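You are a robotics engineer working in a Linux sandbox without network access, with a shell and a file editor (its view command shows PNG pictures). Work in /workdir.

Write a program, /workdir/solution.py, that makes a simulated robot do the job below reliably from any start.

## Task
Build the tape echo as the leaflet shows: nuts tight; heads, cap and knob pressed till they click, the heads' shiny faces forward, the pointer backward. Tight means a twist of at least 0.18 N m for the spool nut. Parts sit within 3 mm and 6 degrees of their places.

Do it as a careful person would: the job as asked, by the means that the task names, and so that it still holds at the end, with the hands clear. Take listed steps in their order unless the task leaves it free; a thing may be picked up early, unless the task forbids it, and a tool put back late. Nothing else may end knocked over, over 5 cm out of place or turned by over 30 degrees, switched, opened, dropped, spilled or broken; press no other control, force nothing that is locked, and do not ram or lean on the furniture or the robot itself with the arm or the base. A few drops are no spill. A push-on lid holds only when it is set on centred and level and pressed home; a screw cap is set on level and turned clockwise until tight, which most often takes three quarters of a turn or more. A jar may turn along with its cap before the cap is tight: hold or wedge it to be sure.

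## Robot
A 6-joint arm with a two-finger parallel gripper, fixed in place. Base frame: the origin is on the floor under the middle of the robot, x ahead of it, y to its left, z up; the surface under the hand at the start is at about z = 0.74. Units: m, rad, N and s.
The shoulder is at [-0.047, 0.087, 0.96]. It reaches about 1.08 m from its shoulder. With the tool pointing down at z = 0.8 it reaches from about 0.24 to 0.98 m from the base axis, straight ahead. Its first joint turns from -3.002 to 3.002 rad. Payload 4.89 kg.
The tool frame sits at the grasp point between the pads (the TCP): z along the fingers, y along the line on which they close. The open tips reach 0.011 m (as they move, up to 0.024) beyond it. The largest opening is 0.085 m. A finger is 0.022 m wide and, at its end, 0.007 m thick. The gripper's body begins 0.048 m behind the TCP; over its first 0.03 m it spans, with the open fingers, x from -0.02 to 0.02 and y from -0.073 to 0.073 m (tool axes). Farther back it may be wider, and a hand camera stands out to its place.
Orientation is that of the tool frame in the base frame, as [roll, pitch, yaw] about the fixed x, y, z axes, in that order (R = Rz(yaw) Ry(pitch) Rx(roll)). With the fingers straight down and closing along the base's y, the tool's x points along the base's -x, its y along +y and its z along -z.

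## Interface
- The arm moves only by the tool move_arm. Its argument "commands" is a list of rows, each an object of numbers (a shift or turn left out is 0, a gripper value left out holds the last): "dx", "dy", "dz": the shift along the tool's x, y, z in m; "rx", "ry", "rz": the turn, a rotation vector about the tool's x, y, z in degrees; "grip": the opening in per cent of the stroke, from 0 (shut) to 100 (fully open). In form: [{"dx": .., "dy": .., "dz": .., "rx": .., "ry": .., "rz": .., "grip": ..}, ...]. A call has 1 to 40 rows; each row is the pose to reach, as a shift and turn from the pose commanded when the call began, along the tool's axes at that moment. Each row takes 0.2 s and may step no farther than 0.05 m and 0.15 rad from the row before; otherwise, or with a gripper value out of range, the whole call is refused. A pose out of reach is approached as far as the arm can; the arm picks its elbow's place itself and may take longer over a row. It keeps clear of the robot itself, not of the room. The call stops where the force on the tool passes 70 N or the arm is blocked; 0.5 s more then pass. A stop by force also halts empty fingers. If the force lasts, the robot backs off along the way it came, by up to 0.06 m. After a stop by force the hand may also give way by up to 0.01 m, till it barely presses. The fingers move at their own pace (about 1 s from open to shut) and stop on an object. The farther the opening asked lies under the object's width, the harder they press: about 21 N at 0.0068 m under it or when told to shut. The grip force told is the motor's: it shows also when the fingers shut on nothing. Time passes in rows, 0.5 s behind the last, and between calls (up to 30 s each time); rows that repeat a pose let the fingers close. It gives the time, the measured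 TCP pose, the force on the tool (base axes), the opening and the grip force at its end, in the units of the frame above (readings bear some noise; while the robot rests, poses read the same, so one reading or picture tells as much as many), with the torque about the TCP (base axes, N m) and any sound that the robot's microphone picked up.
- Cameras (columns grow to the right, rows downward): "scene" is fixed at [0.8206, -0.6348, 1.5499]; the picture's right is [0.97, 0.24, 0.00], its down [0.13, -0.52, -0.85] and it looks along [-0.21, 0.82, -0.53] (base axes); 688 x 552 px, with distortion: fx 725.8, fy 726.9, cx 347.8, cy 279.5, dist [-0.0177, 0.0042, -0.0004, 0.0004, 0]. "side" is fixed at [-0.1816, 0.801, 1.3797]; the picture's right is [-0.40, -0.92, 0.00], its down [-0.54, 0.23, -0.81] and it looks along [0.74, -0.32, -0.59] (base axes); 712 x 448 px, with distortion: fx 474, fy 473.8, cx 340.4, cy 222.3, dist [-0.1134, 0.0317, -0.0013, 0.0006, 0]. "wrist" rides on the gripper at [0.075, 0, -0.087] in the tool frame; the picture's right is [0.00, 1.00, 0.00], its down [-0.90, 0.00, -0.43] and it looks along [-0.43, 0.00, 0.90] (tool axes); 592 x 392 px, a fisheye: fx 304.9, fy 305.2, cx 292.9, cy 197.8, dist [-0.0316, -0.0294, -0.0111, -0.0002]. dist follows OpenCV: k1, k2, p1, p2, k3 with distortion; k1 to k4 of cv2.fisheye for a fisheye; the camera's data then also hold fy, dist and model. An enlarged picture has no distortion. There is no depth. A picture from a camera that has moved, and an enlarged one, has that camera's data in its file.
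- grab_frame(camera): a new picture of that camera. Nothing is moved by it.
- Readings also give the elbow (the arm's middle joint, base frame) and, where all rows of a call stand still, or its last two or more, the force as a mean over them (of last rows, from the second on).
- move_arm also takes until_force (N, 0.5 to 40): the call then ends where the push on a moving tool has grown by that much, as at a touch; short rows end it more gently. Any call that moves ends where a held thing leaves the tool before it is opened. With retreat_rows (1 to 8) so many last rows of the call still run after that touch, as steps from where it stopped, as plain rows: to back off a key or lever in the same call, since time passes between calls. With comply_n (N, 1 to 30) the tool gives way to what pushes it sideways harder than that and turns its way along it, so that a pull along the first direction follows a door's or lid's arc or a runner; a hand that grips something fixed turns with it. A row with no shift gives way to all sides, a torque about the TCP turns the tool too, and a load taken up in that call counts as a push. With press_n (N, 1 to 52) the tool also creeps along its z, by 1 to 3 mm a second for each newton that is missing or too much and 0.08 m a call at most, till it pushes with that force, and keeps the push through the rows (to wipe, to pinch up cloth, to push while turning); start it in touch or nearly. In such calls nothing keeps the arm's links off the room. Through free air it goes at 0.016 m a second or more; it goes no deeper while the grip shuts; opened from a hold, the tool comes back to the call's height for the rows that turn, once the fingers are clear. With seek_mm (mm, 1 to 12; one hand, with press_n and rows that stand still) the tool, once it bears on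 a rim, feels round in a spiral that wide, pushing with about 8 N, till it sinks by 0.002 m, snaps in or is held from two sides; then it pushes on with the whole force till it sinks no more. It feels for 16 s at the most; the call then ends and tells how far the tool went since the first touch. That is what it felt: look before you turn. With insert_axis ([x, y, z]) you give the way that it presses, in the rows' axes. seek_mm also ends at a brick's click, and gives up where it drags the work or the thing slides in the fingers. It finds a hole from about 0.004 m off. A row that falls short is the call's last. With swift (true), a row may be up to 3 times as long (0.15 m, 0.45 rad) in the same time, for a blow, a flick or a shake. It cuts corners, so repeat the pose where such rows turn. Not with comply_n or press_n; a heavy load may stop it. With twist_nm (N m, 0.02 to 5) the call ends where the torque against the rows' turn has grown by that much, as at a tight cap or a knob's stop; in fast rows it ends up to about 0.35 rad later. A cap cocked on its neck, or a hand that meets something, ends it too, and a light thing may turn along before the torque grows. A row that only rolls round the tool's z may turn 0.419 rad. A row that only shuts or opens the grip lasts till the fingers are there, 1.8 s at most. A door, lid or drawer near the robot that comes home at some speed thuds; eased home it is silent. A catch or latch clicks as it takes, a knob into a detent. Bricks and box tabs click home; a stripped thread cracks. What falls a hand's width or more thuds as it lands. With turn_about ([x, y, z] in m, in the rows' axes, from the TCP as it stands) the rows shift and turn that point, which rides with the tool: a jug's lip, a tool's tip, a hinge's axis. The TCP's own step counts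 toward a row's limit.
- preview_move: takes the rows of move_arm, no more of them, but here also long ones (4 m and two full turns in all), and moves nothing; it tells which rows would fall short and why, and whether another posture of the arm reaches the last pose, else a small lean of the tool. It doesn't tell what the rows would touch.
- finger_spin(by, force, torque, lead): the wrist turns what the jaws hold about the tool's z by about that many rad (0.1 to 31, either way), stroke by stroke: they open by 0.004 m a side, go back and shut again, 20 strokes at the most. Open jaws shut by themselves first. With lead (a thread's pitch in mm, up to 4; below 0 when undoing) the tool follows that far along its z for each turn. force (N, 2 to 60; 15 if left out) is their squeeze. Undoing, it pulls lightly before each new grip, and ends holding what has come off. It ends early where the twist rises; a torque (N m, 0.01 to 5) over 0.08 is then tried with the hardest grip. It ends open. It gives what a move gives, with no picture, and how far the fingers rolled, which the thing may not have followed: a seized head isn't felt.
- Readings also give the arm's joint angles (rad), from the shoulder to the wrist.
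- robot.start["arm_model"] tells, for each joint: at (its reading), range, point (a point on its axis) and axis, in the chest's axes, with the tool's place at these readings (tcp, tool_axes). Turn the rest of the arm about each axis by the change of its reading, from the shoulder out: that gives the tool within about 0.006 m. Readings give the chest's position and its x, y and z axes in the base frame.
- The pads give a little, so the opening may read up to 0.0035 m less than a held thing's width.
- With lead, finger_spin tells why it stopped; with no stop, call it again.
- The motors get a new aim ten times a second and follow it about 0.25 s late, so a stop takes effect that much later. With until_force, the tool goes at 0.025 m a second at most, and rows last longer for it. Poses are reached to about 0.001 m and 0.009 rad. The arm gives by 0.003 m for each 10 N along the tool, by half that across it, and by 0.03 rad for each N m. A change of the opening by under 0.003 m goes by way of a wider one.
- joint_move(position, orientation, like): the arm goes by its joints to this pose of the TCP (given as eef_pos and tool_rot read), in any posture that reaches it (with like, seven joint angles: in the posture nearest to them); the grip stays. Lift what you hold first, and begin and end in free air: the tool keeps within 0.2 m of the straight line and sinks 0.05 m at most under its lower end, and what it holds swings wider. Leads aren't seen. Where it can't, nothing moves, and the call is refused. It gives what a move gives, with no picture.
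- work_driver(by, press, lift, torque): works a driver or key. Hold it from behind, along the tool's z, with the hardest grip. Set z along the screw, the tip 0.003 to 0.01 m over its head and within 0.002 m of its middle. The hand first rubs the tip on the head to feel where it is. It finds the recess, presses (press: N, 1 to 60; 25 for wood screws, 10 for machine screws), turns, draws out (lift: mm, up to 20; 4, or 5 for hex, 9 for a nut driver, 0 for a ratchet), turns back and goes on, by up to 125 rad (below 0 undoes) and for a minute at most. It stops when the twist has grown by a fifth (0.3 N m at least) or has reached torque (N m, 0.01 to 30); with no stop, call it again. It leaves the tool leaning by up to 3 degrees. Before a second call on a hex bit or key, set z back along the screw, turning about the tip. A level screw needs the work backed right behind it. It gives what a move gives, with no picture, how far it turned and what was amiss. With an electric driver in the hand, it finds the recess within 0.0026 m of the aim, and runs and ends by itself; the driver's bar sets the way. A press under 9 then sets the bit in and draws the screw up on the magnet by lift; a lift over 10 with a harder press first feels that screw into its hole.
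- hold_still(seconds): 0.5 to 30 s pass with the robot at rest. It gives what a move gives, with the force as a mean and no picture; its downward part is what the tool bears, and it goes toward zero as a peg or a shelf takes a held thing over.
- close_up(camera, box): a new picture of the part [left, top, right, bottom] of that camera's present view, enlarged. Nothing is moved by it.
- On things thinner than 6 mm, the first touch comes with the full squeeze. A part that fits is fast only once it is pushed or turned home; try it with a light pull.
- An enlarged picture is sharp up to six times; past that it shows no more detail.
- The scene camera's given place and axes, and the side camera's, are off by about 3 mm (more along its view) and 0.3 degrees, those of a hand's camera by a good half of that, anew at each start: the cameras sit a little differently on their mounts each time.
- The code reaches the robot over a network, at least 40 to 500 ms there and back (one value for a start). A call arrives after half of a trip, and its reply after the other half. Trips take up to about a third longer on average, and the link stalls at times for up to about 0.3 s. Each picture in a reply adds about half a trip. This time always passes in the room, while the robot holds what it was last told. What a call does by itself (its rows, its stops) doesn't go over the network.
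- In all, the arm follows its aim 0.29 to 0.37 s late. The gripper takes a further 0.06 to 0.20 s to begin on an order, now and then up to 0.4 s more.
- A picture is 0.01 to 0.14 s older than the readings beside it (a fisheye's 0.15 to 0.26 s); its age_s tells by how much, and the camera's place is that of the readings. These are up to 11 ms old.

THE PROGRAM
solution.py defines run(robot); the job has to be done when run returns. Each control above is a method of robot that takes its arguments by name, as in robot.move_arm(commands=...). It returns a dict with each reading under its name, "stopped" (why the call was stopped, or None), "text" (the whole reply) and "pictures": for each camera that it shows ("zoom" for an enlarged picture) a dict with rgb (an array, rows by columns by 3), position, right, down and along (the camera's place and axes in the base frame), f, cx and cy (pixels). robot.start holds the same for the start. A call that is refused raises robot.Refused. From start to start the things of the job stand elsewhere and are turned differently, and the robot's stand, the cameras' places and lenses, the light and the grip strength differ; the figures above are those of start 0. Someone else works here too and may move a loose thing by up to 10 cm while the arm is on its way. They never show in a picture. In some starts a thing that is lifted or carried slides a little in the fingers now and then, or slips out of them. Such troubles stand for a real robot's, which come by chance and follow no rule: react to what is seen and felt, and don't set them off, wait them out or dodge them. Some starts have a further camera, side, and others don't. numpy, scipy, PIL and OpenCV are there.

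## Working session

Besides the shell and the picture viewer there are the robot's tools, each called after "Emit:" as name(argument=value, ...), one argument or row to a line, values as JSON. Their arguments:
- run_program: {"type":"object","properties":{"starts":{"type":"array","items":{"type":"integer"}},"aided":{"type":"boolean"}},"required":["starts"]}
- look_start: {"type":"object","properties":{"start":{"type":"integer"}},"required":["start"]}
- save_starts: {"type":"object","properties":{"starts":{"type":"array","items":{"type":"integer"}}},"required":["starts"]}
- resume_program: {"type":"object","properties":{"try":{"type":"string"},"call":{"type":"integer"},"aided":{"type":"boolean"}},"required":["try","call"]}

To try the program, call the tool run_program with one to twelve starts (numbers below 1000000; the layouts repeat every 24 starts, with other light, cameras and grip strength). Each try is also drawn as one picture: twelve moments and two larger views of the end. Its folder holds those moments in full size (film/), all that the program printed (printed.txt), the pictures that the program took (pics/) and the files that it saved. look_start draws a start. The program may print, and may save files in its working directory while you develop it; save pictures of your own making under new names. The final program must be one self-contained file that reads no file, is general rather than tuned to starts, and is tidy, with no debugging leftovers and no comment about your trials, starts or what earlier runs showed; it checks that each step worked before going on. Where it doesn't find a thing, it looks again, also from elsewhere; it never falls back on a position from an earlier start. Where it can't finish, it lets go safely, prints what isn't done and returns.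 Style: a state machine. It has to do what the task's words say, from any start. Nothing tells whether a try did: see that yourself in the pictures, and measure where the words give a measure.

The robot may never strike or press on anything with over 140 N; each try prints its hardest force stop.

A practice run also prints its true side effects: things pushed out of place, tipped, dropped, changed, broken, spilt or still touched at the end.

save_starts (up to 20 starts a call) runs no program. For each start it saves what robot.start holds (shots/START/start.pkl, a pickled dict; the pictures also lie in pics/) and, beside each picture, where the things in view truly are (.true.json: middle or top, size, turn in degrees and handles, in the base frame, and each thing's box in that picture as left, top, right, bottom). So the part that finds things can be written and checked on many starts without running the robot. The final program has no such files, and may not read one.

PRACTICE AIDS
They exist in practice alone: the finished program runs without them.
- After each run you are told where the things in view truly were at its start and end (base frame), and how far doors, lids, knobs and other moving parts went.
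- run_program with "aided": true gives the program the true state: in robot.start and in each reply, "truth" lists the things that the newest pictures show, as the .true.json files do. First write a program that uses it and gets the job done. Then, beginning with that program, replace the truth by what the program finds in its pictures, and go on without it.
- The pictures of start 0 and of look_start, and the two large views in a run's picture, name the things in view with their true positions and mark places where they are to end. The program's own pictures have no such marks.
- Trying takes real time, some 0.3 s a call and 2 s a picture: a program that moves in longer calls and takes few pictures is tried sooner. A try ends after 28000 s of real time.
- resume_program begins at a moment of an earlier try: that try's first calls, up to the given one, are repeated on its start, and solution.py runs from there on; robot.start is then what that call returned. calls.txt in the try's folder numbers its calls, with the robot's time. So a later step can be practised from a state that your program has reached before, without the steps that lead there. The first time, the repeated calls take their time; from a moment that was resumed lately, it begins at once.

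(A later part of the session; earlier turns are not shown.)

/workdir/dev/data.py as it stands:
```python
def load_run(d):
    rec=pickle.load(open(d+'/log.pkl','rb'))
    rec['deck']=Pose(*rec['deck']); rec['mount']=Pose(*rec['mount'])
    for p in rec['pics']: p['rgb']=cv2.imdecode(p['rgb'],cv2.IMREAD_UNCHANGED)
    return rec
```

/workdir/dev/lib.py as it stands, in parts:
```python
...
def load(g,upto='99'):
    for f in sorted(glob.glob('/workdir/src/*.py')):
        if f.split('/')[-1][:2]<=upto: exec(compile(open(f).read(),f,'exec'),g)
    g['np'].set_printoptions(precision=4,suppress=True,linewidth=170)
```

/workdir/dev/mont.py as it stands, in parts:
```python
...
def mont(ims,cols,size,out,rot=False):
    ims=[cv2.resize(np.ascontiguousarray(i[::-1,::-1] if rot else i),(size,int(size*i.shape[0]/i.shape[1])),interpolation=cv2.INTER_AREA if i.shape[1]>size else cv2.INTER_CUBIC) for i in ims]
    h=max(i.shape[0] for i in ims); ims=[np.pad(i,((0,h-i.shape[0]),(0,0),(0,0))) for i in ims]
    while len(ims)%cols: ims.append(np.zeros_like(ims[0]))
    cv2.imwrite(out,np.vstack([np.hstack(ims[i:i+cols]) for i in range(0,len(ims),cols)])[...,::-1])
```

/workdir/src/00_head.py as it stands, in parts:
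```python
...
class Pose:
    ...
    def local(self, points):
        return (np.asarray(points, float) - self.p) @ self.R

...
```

```bash
cd /workdir && cat src/30_bench.py src/50_arm.py
```

```text
# ---------------------------------------------------------------- the work place
# All in mm in the deck's frame: origin in the middle of its top plate, x to the right, y backward, z up.

TABLE_Z, BOARD_Z = -62, -50
PLATE_HEIGHT = 0.74 - TABLE_Z * MM
HEAD_X = (-48, -18, 12)
GUIDE_POSTS = ((-98, -64), (-112, -12), (112, -12))
CAPSTAN, PINCH_POST, SPINDLES, SHAFT = (66, -22), (66, -47), ((-78, 46), (78, 46)), (0, 50)


def rectangle(x, y, width, depth, z=0):
    return [(x + i * width / 2, y + k * depth / 2, z) for i, k in ((-1, -1), (1, -1), (1, 1), (-1, 1), (-1, -1))]


DECK_MARKS = Shape(lines=[rectangle(0, 0, 264, 174)] + [rectangle(x, -50, 22, 26) for x in HEAD_X], step=3)
POSTS = Shape([(3, 0, 26, *at) for at in (*GUIDE_POSTS, CAPSTAN)] + [(3, 0, 31, *PINCH_POST), (3, 0, 12, *SHAFT)]
              + [(5.6, 0, 3.7, *at) for at in (*GUIDE_POSTS, CAPSTAN, PINCH_POST)]
              + [(17, 0, 5, *at) for at in SPINDLES] + [(4, 0, 32, *at) for at in SPINDLES]
              + [(3, 0, 13.5, x, -50) for x in (-71, 35)]
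              + [(1.75, 0, 8.3, x, y) for x in HEAD_X for y in (-55, -45)], step=3)
BENCH = Shape(boxes=[((-135, -90, BOARD_Z), (135, 90, 0)), ((-370, -105, TABLE_Z), (370, 105, BOARD_Z)),
                     ((-600, -370, -120), (600, 225, TABLE_Z))], step=6)
ROOM = Shape([(25, TABLE_Z, 1200, x, 170) for x in (-590, 590)],
             [((-1500, 225, -100), (1500, 500, 1200)), ((-1200, -300, -100), (-610, 225, 1200))], edged=False)
LEAFLET = Shape(boxes=[((-212, 0, 0), (212, 120, 310))], edged=False)
LEAFLET_FOOT = Pose(np.array([0, 119, TABLE_Z]) * MM, turn([-12 * DEG, 0, 0]))


def find_deck(view):
    """The deck's pose by its row of red, yellow and green squares, or None."""
    red, green, blue = np.moveaxis(view.tone, -1, 0)
    spots = []
    for mask in (red - green > 0.5, (green - blue > 0.5) & (np.abs(red - green - 0.15) < 0.25),
                 (green - red > 0.2) & (green - blue > 0.1)):
        _, _, stats, middles = cv2.connectedComponentsWithStats(mask.astype(np.uint8))
        spots.append(view.on_level(middles[1:][stats[1:, cv2.CC_STAT_AREA] > 10], PLATE_HEIGHT))
    best, deck = 0.3, None
    for left, right in itertools.product(spots[0], spots[2]):
        middle = (left + right) / 2
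        if abs(norm(right - left) - 60 * MM) < 12 * MM and (norm(spots[1] - middle) < 10 * MM).any():
            R = spin(heading(right - left))
            pose = fit(DECK_MARKS, Pose(middle - R @ [HEAD_X[1] * MM, -50 * MM, 0], R), [view],
                       np.array([12, 10, 8, 6, 4, 3, 2, 2]) * MM, np.array([0, 0, 1, 1e3, 1e3, 0]))
            score = support(DECK_MARKS, pose, [view], 1.2 * MM)
            if score > best:
                best, deck = score, Pose(pose.p, spin(heading(pose.R[:, 0])))
    return deck


# ---------------------------------------------------------------- the arm and its hand

FULL_OPENING = 0.085
CAMERA = Pose([0.075, 0, -0.087], turn([0, -25.43 * DEG, 0]) @ spin(90 * DEG))
GIVE = np.array([0.15, 0.15, 0.3]) * MM

# The hand as balls (x, y, z, radius) in mm: the body from the TCP, a finger from its pad's face and tip.
BODY_BALLS = [(0, 0, -85, 40), (0, -35, -85, 22), (0, 35, -85, 22), (0, 0, -125, 45), (0, 0, -165, 45),
              (0, 0, -205, 50), (85, 0, -98, 25), (58, 0, -115, 16),
              *((-46, y, z, 20) for y in (-8, 8) for z in (-88, -110))]
FINGER_BALLS = [*((x, y, z, 1) for x in (-10, -3.5, 3.5, 10) for y in (1, 6.5) for z in (-1, -8)),
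                *((x, 1, z, 1) for x in (-10, 10) for z in (-16, -26, -36)),
                *((x, 9, z, 6) for x in (-3, 3) for z in (-10, -19, -28)),
                *((x, y, z, 11) for x in (-8, 8) for y, z in ((11, -44), (21, -52)))]


def tip_depth(gap):
    """How far the finger tips reach beyond the TCP at an opening."""
    return np.sqrt(0.0572 ** 2 - (gap / 2 - 0.0055) ** 2) - 0.0332


def hand_balls(gap, padding=0.0):
    """The hand's balls in the tool's frame; `padding` makes the fingers wider and thicker, not longer."""
    finger = np.array(FINGER_BALLS, float) * MM
    finger[:, 0] += padding * np.sign(finger[:, 0])
    finger[:, 1] += padding * (finger[:, 1] > 2 * MM)
    finger += [0, gap / 2, tip_depth(gap), 0]
    knuckle = np.array([0, gap / 2 + 0.025, tip_depth(gap) - 0.051, 0.012])
    lever = np.array([0, 0.061, -0.063 - 0.28 * gap, 0.014])
    finger = np.vstack([finger, [knuckle + share * (lever - knuckle) for share in (0.35, 0.7, 1)]])
    return np.vstack([finger, finger * (1, -1, 1, 1), np.array(BODY_BALLS) * MM + [0, 0, 0, padding]])


def finger_shape(gap):
    """What the fingers hide from the hand's camera."""
    y, z = gap / 2 / MM, tip_depth(gap) / MM
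    blocks = [(11.6, -0.2, 16, -40, 0.8), (21, -3, 45, -90, -35)]
    return Shape(boxes=[((-x, min(s * (y + a), s * (y + b)), z + c), (x, max(s * (y + a), s * (y + b)), z + d))
                        for x, a, b, c, d in blocks for s in (-1, 1)], edged=False)


def attitude(yaw, pitch):
    """Tool axes with the camera towards `yaw` and the fingers pitched away from the camera's side."""
    yaw, pitch = np.broadcast_arrays(yaw, pitch)
    return spin(yaw) @ turn(pitch[..., None] * [0, 1.0, 0]) @ np.diag([1.0, -1, -1])


def straight(start, end, step=0.04):
    """Poses on the straight way to the end, the end included."""
    twist = turn_of(start.R.T @ end.R)
    count = int(max(norm(end.p - start.p) / step, norm(twist) / 0.14)) + 1
    return [Pose(start.p + (end.p - start.p) * t, start.R @ turn(twist * t))
            for t in np.arange(1, count + 1) / count]


class Kinematics:
    """Closed-form kinematics of the arm (elbow up), with lengths taken from the robot's own model."""

    def __init__(self, start):
        model = start["arm_model"]
        chest = Pose(start["chest position"], np.transpose(start["chest axes"]))
        points, axes = chest(model["point"]), np.array(model["axis"]) @ chest.R.T
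        self.base = points[0]
        self.upper = norm(np.cross(points[3] - points[1], axes[1]))
        self.fore = norm(np.cross(points[4] - points[3], axes[1]))
        self.offset = (points[5] - points[0]) @ axes[1]
        self.wrist = abs((points[6] - points[5]) @ axes[5])
        self.hand = (chest(model["tcp"]) - points[5]) @ axes[6]
        self.limits = np.array(model["range"])[[0, 1, 3, 4, 5, 6]]

    def solve(self, p, R):
        """Joint angles (..., 6) for tool poses; NaN where a pose is out of reach."""
        x, z = R[..., 0], R[..., 2]
        w = p - self.hand * z - self.base
        with np.errstate(invalid="ignore", divide="ignore"):
            pan = heading(w) - np.arcsin(self.offset / norm(w[..., :2]))
            out = np.stack([np.cos(pan), np.sin(pan), 0 * pan], -1)
            lean = np.arctan2(dot(z, out), -z[..., 2])
            a = dot(w, out) - self.wrist * np.cos(lean)
            b = w[..., 2] - self.wrist * np.sin(lean)
            elbow = np.arccos((a * a + b * b - self.upper ** 2 - self.fore ** 2) / (2 * self.upper * self.fore))
            lift = np.arctan2(a, b) - np.arctan2(self.fore * np.sin(elbow), self.upper + self.fore * np.cos(elbow))
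            back = -(out * np.cos(lean)[..., None] + UP * np.sin(lean)[..., None])
            sway = np.arccos(dot(z, np.cross(UP, out)))
            roll = np.arctan2(dot(np.cross(back, x), z), dot(back, x))
        return np.stack([pan, lift, elbow, lift + elbow + lean, sway, roll], -1)

    def allows(self, q, bend=0.16):
        """Tells which joint angles keep off the joints' ends, the stretched elbow and the folded wrist."""
        return (((q > self.limits[:, 0] + 0.06) & (q < self.limits[:, 1] - 0.06)).all(-1) & (q[..., 2] > bend)
                & (q[..., 2] < 2.5) & (q[..., 3] < 3.0) & (np.abs(q[..., 4] - np.pi / 2) < 1.1))

    def chain(self, q):
        """Tool position, tool axes and points along the forearm and wrist for joint angles (..., 6)."""
        pan, lift, elbow, pitch, sway, roll = (q[..., i, None] for i in range(6))
        out = np.concatenate([np.cos(pan), np.sin(pan), 0 * pan], -1)
        side = np.cross(UP, out)
        lean = pitch - lift - elbow
        back = -(out * np.cos(lean) + UP * np.sin(lean))
        z = (out * np.sin(lean) - UP * np.cos(lean)) * np.sin(sway) + side * np.cos(sway)
        x = back * np.cos(roll) + np.cross(z, back) * np.sin(roll)
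        forearm = self.fore * (out * np.sin(lift + elbow) + UP * np.cos(lift + elbow))
        first = self.base + self.upper * (out * np.sin(lift) + UP * np.cos(lift)) + forearm
        second = first + self.offset * side
        last = second - self.wrist * back
        links = [first - share * forearm for share in (0, 0.25, 0.5)] + [(first + second) / 2, second, last]
        return last + self.hand * z, np.stack([x, np.cross(z, x), z], -1), np.stack(links, -2)

    def sweep(self, start, end):
        """Poses on the way by the joints to the end, the end included."""
        a, b = self.solve(start.p, start.R), self.solve(end.p, end.R)
        p, R, _ = self.chain(np.linspace(a, b, 201))
        effort = np.maximum(norm(np.diff(p, axis=0)) / 0.045, norm(turn_of(R[1:] @ R[:-1].swapaxes(1, 2))) / 0.14)
        effort = np.r_[0, np.cumsum(effort + 1e-9)]
        shares = np.interp(np.linspace(0, effort[-1], int(effort[-1]) + 2), effort, np.linspace(0, 1, 201))
        p, R, _ = self.chain(a + shares[1:, None] * (b - a))
        return [Pose(*pose) for pose in zip(p, R)]


class Arm:
    """The robot's controls, with moves given as tool poses in the base frame."""

    def __init__(self, robot):
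        self.robot = robot
        self.kinematics = Kinematics(robot.start)
        self.lens = robot.start["pictures"]["wrist"]
        self.heard = ""
        self._read(robot.start)
        self.aim, self.opening = self.pose, FULL_OPENING

    def _read(self, reply):
        self.pose = Pose(reply["eef_pos"], Rotation.from_euler("xyz", reply["tool_rot"]).as_matrix())
        self.force = np.array(reply.get("mean force", reply["ft_force"]), float)
        self.torque = np.array(reply["torque"], float)
        self.gap, self.squeeze, self.stopped = reply["finger_gap"], reply["gripper_force"], reply["stopped"]
        self.heard += str(reply.get("heard") or "")

    def joints(self):
        return self.kinematics.solve(self.aim.p, self.aim.R)

    def follow(self, poses, opening=None, **options):
        """Runs through the poses and tells whether nothing stopped the tool."""
        if opening is not None:
            self.opening = float(np.clip(opening, 0, FULL_OPENING))
        for first in range(0, len(poses), 40):
            rows, back = [], self.aim.inverse()
            for self.aim in poses[first:first + 40]:
                step = back @ self.aim
                values = [*step.p, *turn_of(step.R) / DEG, self.opening / FULL_OPENING * 100]
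                rows.append(dict(zip(("dx", "dy", "dz", "rx", "ry", "rz", "grip"), map(float, values))))
            self._read(self.robot.move_arm(commands=rows, **options))
            loaded = norm(self.force) > 3
            unloaded = self.pose.moved(loaded * -self.pose.R @ (GIVE * (self.force @ self.pose.R)))
            if norm(turn_of(self.aim.R.T @ self.pose.R)) > (0.05 if loaded else 0.012):
                self.aim = Pose(self.aim.p, self.pose.R)
            if self.stopped or "press_n" in options or norm(unloaded.p - self.aim.p) > 3 * MM:
                self.aim = Pose(unloaded.p, self.aim.R)
            if self.stopped:
                return False
        return True

    def move(self, goal, step=0.04, opening=None, **options):
        return self.follow(straight(self.aim, goal, step), opening, **options)

    def grip(self, opening):
        self.follow([self.aim], opening)

    def settle(self, goal, slack):
        """Corrects the tool's place until it lies within the slack (for each base axis) of the goal."""
        for _ in range(3):
            miss = goal.p - self.pose.p
            if (np.abs(miss) <= slack).all():
                break
            self.aim = goal.moved(-0.8 * miss)
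            self.move(goal)

    def close_up(self, point, radius):
        """An enlarged picture from the hand's camera of what lies within a radius of a point."""
        middle = (self.pose @ CAMERA).local(point)
        rim = middle + radius * np.array([(1, 0, 0), (0, 1, 0), (-1, 0, 0), (0, -1, 0)]) @ swing(UP, unit(middle)).T
        angle = np.arctan2(norm(rim[:, :2]), rim[:, 2])
        angle *= np.polyval([*self.lens["dist"][::-1], 1], angle ** 2)
        pixels = (self.lens["cx"], self.lens["cy"]) + self.lens["f"] * angle[:, None] * unit(rim[:, :2])
        size = np.array(self.lens["rgb"].shape[1::-1]) - 1
        low = np.clip(pixels.min(0), 0, size - 40)
        box = [int(value) for value in (*low, *np.clip(pixels.max(0), low + 40, size))]
        return self.robot.close_up(camera="wrist", box=box)["pictures"]["zoom"]
```

```bash
cd /workdir && cat src/60_world.py; cat dev/data.py dev/lib.py dev/draw.py dev/mont.py; sed -n '/^def run/,$p' runs/015_start1/solution.py
```

```text
# ---------------------------------------------------------------- room to move

FAR = 0.03
SIGHT = turn([0, -9 * DEG, 0]) @ UP


class World:
    """The deck's place and the things on the bench; finds ways for the arm that touch none of them."""

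    def __init__(self, kinematics, deck):
        self.kinematics = kinematics
        self.deck = deck
        self.loose, self.fitted = [], []

    def at(self, x, y, z):
        """A point given in mm in the deck's frame."""
        return self.deck(np.array([x, y, z]) * MM)

    def fixtures(self):
        return [(BENCH, self.deck), (POSTS, self.deck), (LEAFLET, self.deck @ LEAFLET_FOOT), (ROOM, self.deck)]

    def bodies(self, without=None):
        return self.fixtures() + [(part.kind.shape, part.pose) for part in self.loose + self.fitted
                                  if part is not without]

    def room(self, centres, radii, without=None):
        """The least gap between balls (..., balls, 3) and the things around, up to FAR."""
        radii = np.broadcast_to(radii, centres.shape[:-1])
        gaps = np.full(radii.shape, FAR)
        for shape, pose in self.bodies(without):
            low, high = shape.bounds
            local = pose.local(centres)
            near = np.maximum(low - local, local - high).max(-1) < radii + FAR
            gaps[near] = np.minimum(gaps[near], shape.distance(local[near]) - radii[near])
        return gaps.min(-1)

    def clearance(self, p, R, balls, without=None):
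        """The room left by the arm and the hand's balls at many tool poses; -1 where out of reach."""
        q = self.kinematics.solve(p, R)
        reached = self.kinematics.allows(q)
        result = np.full(len(p), -1.0)
        centres = p[reached, None] + balls[:, :3] @ R[reached].swapaxes(1, 2)
        result[reached] = np.minimum(self.room(centres, balls[:, 3], without),
                                     self.room(self.kinematics.chain(q[reached])[2], 0.07))
        return result

    def raised(self, pose, height, inward):
        """The pose lifted to a height over the plate and drawn towards the robot until it is in reach."""
        home = unit((self.kinematics.base - pose.p) * (1, 1, 0))
        up = UP * max(0.0, self.deck.p[2] + height - pose.p[2])
        for pull in np.arange(inward, 0.4, 0.015):
            if self.kinematics.allows(self.kinematics.solve(pose.p + up + pull * home, pose.R), 0.22):
                return pose.moved(up + pull * home)
        return pose

    def route(self, start, goal, balls, without=None):
        """Poses that lead clear of everything from the start to the goal, or None."""
        for height, inward in ((-1, 0), (0.07, 0), (0.1, 0), (0.14, 0), (0.14, 0.06), (0.2, 0.12), (0.25, 0.25)):
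            first, second = self.raised(start, height, inward), self.raised(goal, height, inward)
            if not np.isfinite([self.kinematics.solve(end.p, end.R) for end in (first, second)]).all():
                continue
            way = self.kinematics.sweep(first, second)
            if norm(first.p - start.p) > MM:
                way = straight(start, first, 0.03) + [first] + way
            if norm(second.p - goal.p) > MM:
                way = way + [second] + straight(second, goal, 0.03)
            fine = [start] + [pose for a, b in zip([start] + way, way) for pose in straight(a, b, 0.012)]
            p, R = np.array([pose.p for pose in fine]), np.array([pose.R for pose in fine])
            room = self.clearance(p, R, balls, without)
            wanted = np.minimum(room[0] + 0.25 * norm(p - p[0]), room[-1] + 0.25 * norm(p - p[-1]))
            if room[-1] > 0 and (room >= np.minimum(wanted, 0.014) - MM).all():
                return way
        return None

    def viewpoints(self, point, distance, side, q, balls):
        """Tool poses from which the hand's camera sees a point from about that side, the best first."""
        pitches = np.array([-23, -9, 5, 18, 32, 45]) * DEG
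        R = attitude(np.arange(0, 360, 15)[:, None] * DEG, pitches).reshape(-1, 3, 3)
        eyes = point - distance * R @ SIGHT
        p = eyes - R @ CAMERA.p
        good = self.clearance(p, R, balls) > 0.02
        for shape, pose in self.fixtures()[::2]:
            good &= ~shape.blocks(pose.local(point + 0 * eyes + 0.01 * UP), pose.local(eyes))
        cost = 5 * norm(unit(eyes - point) - unit(side)) + 0.4 * np.abs(self.kinematics.solve(p, R) - q).max(-1)
        return [Pose(p[i], R[i]) for i in np.argsort(cost) if good[i]]
def load_run(d):
    rec=pickle.load(open(d+'/log.pkl','rb'))
    rec['deck']=Pose(*rec['deck']); rec['mount']=Pose(*rec['mount'])
    for p in rec['pics']: p['rgb']=cv2.imdecode(p['rgb'],cv2.IMREAD_UNCHANGED)
    return rec
import glob,pickle,sys,time,json
def load(g,upto='99'):
    for f in sorted(glob.glob('/workdir/src/*.py')):
        if f.split('/')[-1][:2]<=upto: exec(compile(open(f).read(),f,'exec'),g)
    g['np'].set_printoptions(precision=4,suppress=True,linewidth=170)
def overlay(v,items,gain=1.0,scale=1):
    im=np.clip(255*(v.rgb/255)**(1/gain),0,255).astype(np.uint8)
    im=cv2.resize(im,None,fx=scale,fy=scale,interpolation=cv2.INTER_CUBIC)
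    for shape,pose in items:
        P,T,s=shape.outline(pose.local(v.camera.p)); P=pose(P[s]); P=P[v.shows(P)]
        for u in (v.project(P)+.5)*scale-.5: cv2.circle(im,(int(u[0]*16),int(u[1]*16)),20,(255,0,255),-1,cv2.LINE_AA,4)
    return im
import cv2,numpy as np,pickle,sys
def mont(ims,cols,size,out,rot=False):
    ims=[cv2.resize(np.ascontiguousarray(i[::-1,::-1] if rot else i),(size,int(size*i.shape[0]/i.shape[1])),interpolation=cv2.INTER_AREA if i.shape[1]>size else cv2.INTER_CUBIC) for i in ims]
    h=max(i.shape[0] for i in ims); ims=[np.pad(i,((0,h-i.shape[0]),(0,0),(0,0))) for i in ims]
    while len(ims)%cols: ims.append(np.zeros_like(ims[0]))
    cv2.imwrite(out,np.vstack([np.hstack(ims[i:i+cols]) for i in range(0,len(ims),cols)])[...,::-1])
def run(robot):
    arm=Arm(robot); mount=Pose(); rec=dict(pics=[],truth0=None); t0=time.time(); rng=np.random.default_rng(0)
    def keep(pic,tag,**kw):
        rec['pics'].append(dict(pic,rgb=cv2.imencode('.png',pic['rgb'])[1],tag=tag,tool=(arm.pose.p,arm.pose.R),gap=arm.gap,**kw)); return View(pic,mount)
    h,w=robot.start['pictures']['scene']['rgb'].shape[:2]
    r=robot.close_up(camera='scene',box=[0,0,w-1,h-1])
    deck=find_deck(keep(r['pictures']['zoom'],'scene')); world=World(arm.kinematics,deck)
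    def look(point,dist,radius,side,tag,**kw):
        balls=hand_balls(arm.gap)
        for goal in world.viewpoints(point,dist,world.deck.R@np.array(side,float),arm.joints(),balls)[:6]:
            way=world.route(arm.aim,goal,balls)
            if way:
                if not arm.follow(way): print('STOP',arm.stopped)
                return keep(arm.close_up(point,radius),tag,point=point,**kw)
        print('no view',tag)
    views=[look(world.at(-10,-10,0),0.36,0.16,(0,-.3,1),'deck')]
    d=find_deck(views[0]); print('first',d is not None and (deck.local(d.p)*1000).round(1)); world.deck=d or deck
    for at,dist,rad,side in (((-40,-30,0),.27,.11,(-.7,0,1)),((-40,-55,0),.17,.06,(-.4,-.4,1)),((-18,-50,0),.25,.10,(0,-1,1)),((0,-55,0),.17,.06,(.5,-.2,1)),((20,-30,0),.3,.13,(.5,.1,1))):
        views.append(look(world.at(*at),dist,rad,side,'deck'))
    world.deck,mount=calibrate(DECK_MARKS,world.deck,mount,views,np.array([5,4,3,2,1.2,.8,.6,.5])*MM)
    print((mount.p*1000).round(1),(turn_of(mount.R)*1000).round(1),world.deck.p.round(4),[round(support(DECK_MARKS,world.deck,[v]),2) for v in views])
    rec.update(deck=(world.deck.p,world.deck.R),mount=(mount.p,mount.R))
    for x,y in ((210,-40),(220,110),(390,120),(390,-40),(340,-190),(170,-190),(0,-180),(-170,-190),(-340,-190),(-370,-40),(-370,120),(-220,110),(-210,-40)):
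        look(world.at(x,y,BOARD_Z),0.36,0.135,(0,0,1),'survey')
    T={}
    for cam in ['wrist','scene']+(['side'] if 'side' in robot.start['pictures'] else []):
        for t in robot.grab_frame(camera=cam)['truth']+robot.start['truth']:
            if 'deck' not in t['name']: T.setdefault((t['name'],tuple(np.round(t['centre'],2))),t)
    T=sorted(T.values(),key=lambda t:world.deck.local(t['centre'])[0]); rec['truth0']=T
    for t in T:
        a=rng.uniform(-np.pi,0)
        for k in range(1 if t['tilt']<10 else 3):
            s=.55 if k==0 else .9
            look(np.array(t['centre']),0.19,max(t['size'])/2+0.02,(s*np.cos(a+2.1*k),s*np.sin(a+2.1*k),1),'close',truth=t)
    pickle.dump(rec,open('log.pkl','wb')); print(len(T),round(time.time()-t0))
```

```bash
cd /workdir && cat > /tmp/a.py <<'EOF'
import sys; sys.path.insert(0,'/workdir/dev')
from lib import *; load(globals()); exec(open('/workdir/dev/data.py').read()); from mont import mont
rec=load_run('runs/015_start12')
print([(p['tag'],p['rgb'].shape,round(p['f'])) for p in rec['pics']][:24])
for t in rec['truth0']: print(t['name'],(rec['deck'].local(t['centre'])*1000).round(1),np.round(t['size'],4),t['yaw'],t['tilt'])
mont([p['rgb'] for p in rec['pics'] if p['tag']=='survey'][:12],4,400,'/tmp/o.png')
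EOF
python3 /tmp/a.py
```

```text
[('scene', (548, 688, 3), 563), ('deck', (592, 592, 3), 531), ('deck', (592, 592, 3), 580), ('deck', (592, 592, 3), 686), ('deck', (592, 592, 3), 592), ('deck', (592, 592, 3), 689), ('deck', (592, 592, 3), 544), ('survey', (592, 592, 3), 640), ('survey', (592, 592, 3), 642), ('survey', (592, 592, 3), 638), ('survey', (592, 592, 3), 645), ('survey', (592, 592, 3), 642), ('survey', (592, 592, 3), 645), ('survey', (592, 592, 3), 635), ('survey', (592, 592, 3), 640), ('survey', (592, 592, 3), 638), ('survey', (592, 592, 3), 647), ('survey', (592, 592, 3), 637), ('survey', (592, 592, 3), 645), ('survey', (592, 592, 3), 642), ('close', (592, 592, 3), 1650), ('close', (592, 592, 3), 1635), ('close', (592, 592, 3), 1635), ('close', (592, 592, 3), 563)]
record head [-396.8  -56.3  -50.7] [0.018 0.022 0.021] 76.0 90
head cover [-349.4 -112.2  -45.7] [0.12  0.034 0.028] -60.0 0
full spool [-329.6   68.9  -41.7] [0.058 0.055 0.013] -67.0 0
spool nut [-249.7   62.5  -41.7] [0.026 0.025 0.012] -177.0 0
play head [-199.5  -10.3  -37.7] [0.018 0.022 0.021] 132.0 0
erase head [-184.7   42.7  -37.7] [0.018 0.022 0.021] 11.0 0
pinch roller [172.4 -88.1 -39.7] [0.031 0.029 0.016] -108.0 0
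guide roller [ 191.5 -151.1  -51.7] [0.022 0.021 0.017] 33.0 0
empty spool [232.5  62.5 -41.7] [0.058 0.055 0.013] 150.0 0
guide roller [238.2 128.9 -51.7] [0.022 0.021 0.017] 169.0 0
speed knob [297.6 -69.1 -38.7] [0.028 0.027 0.018] -135.0 0
roller cap [331.5  80.8 -40.7] [0.018 0.018 0.014] -1.0 0
spool nut [388.8  -6.1 -53.7] [0.026 0.025 0.012] -121.0 0
guide roller [388.8  68.8 -49.7] [0.022 0.021 0.017] 25.0 90
capstan sleeve [400.1 -91.  -50.7] [0.016 0.015 0.018] -116.0 0
```

View /tmp/o.png

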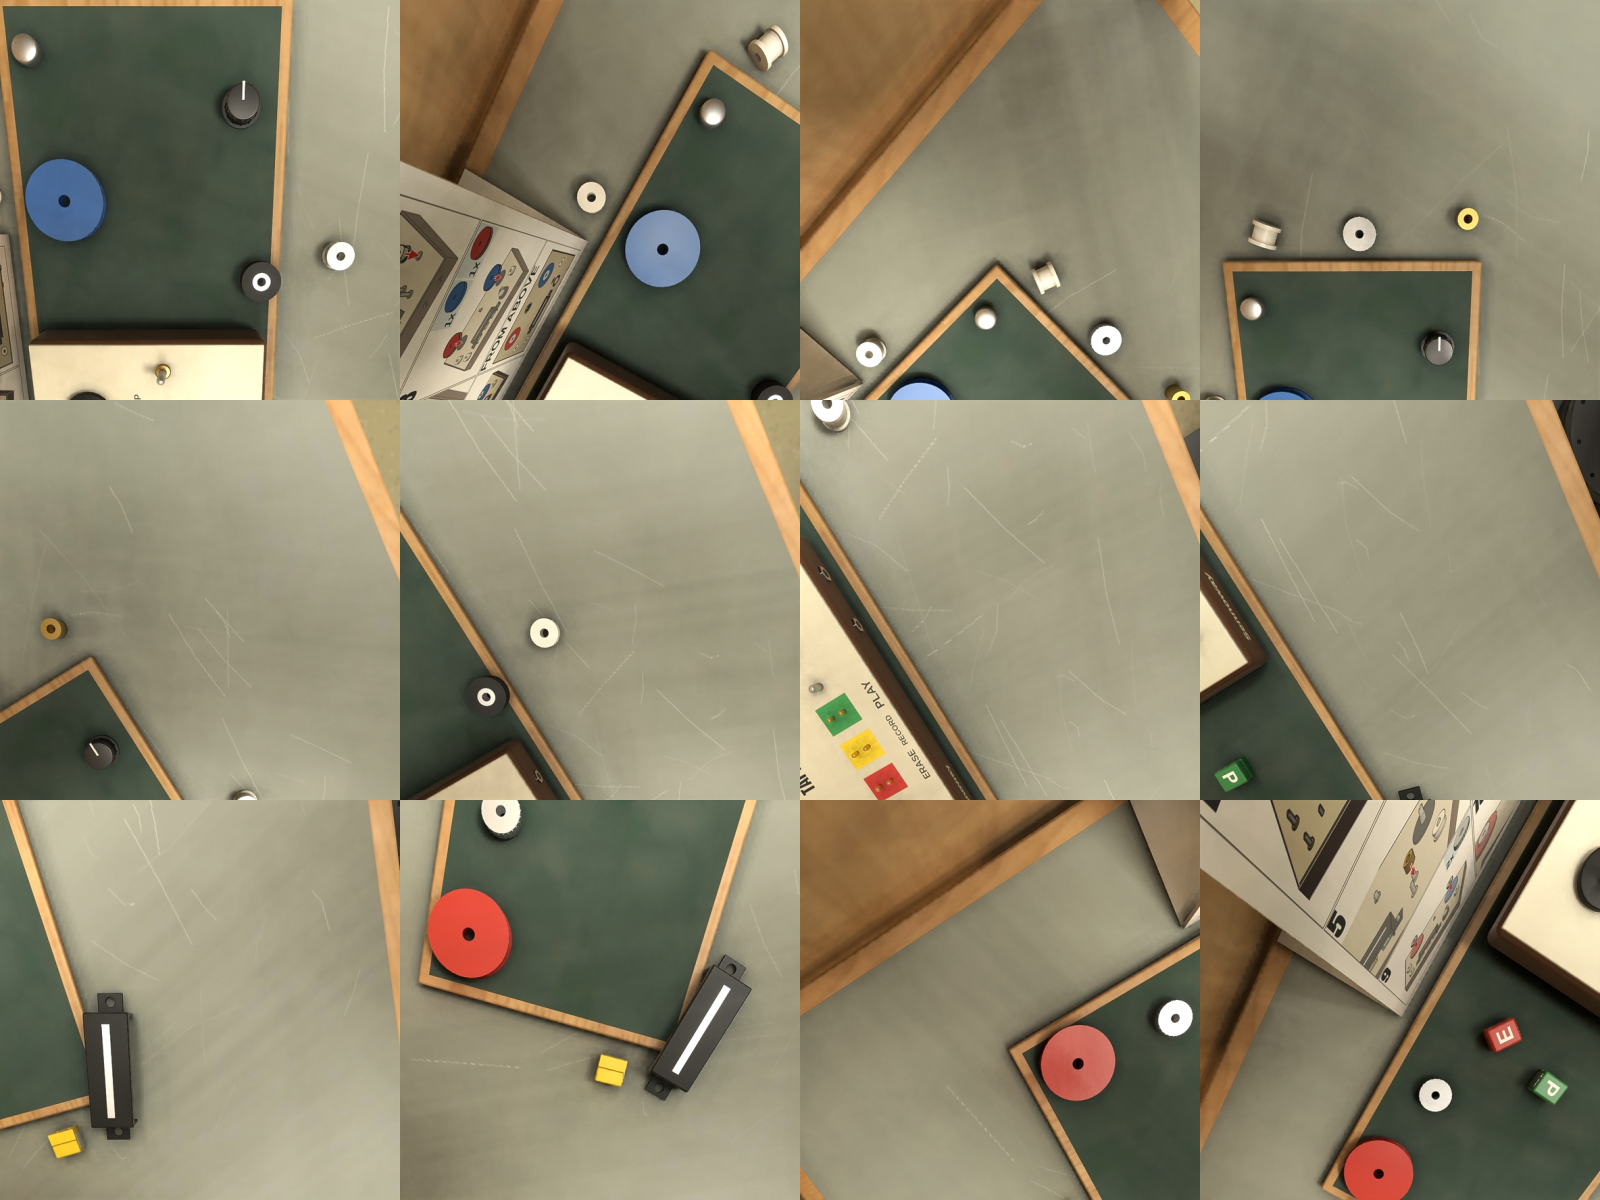

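```bash
cd /workdir && cat > /tmp/a.py <<'EOF'
import sys; sys.path.insert(0,'/workdir/dev')
from lib import *; load(globals()); exec(open('/workdir/dev/data.py').read()); from mont import mont
ims=[]
for d in sorted(glob.glob('runs/014*')+glob.glob('runs/015*')):
    rec=load_run(d)
    for p in rec['pics']:
        if p['tag']=='close' and p['truth']['tilt']>=10:
            im=p['rgb'].copy(); cv2.putText(im,d[14:]+' '+p['truth']['name'][:9]+' %d'%p['truth']['tilt'],(5,45),0,1.5,(0,255,255),3); ims.append(im)
print(len(ims))
mont(ims[:72],9,190,'/tmp/o.png')
EOF
python3 /tmp/a.py
```

```text
54
```

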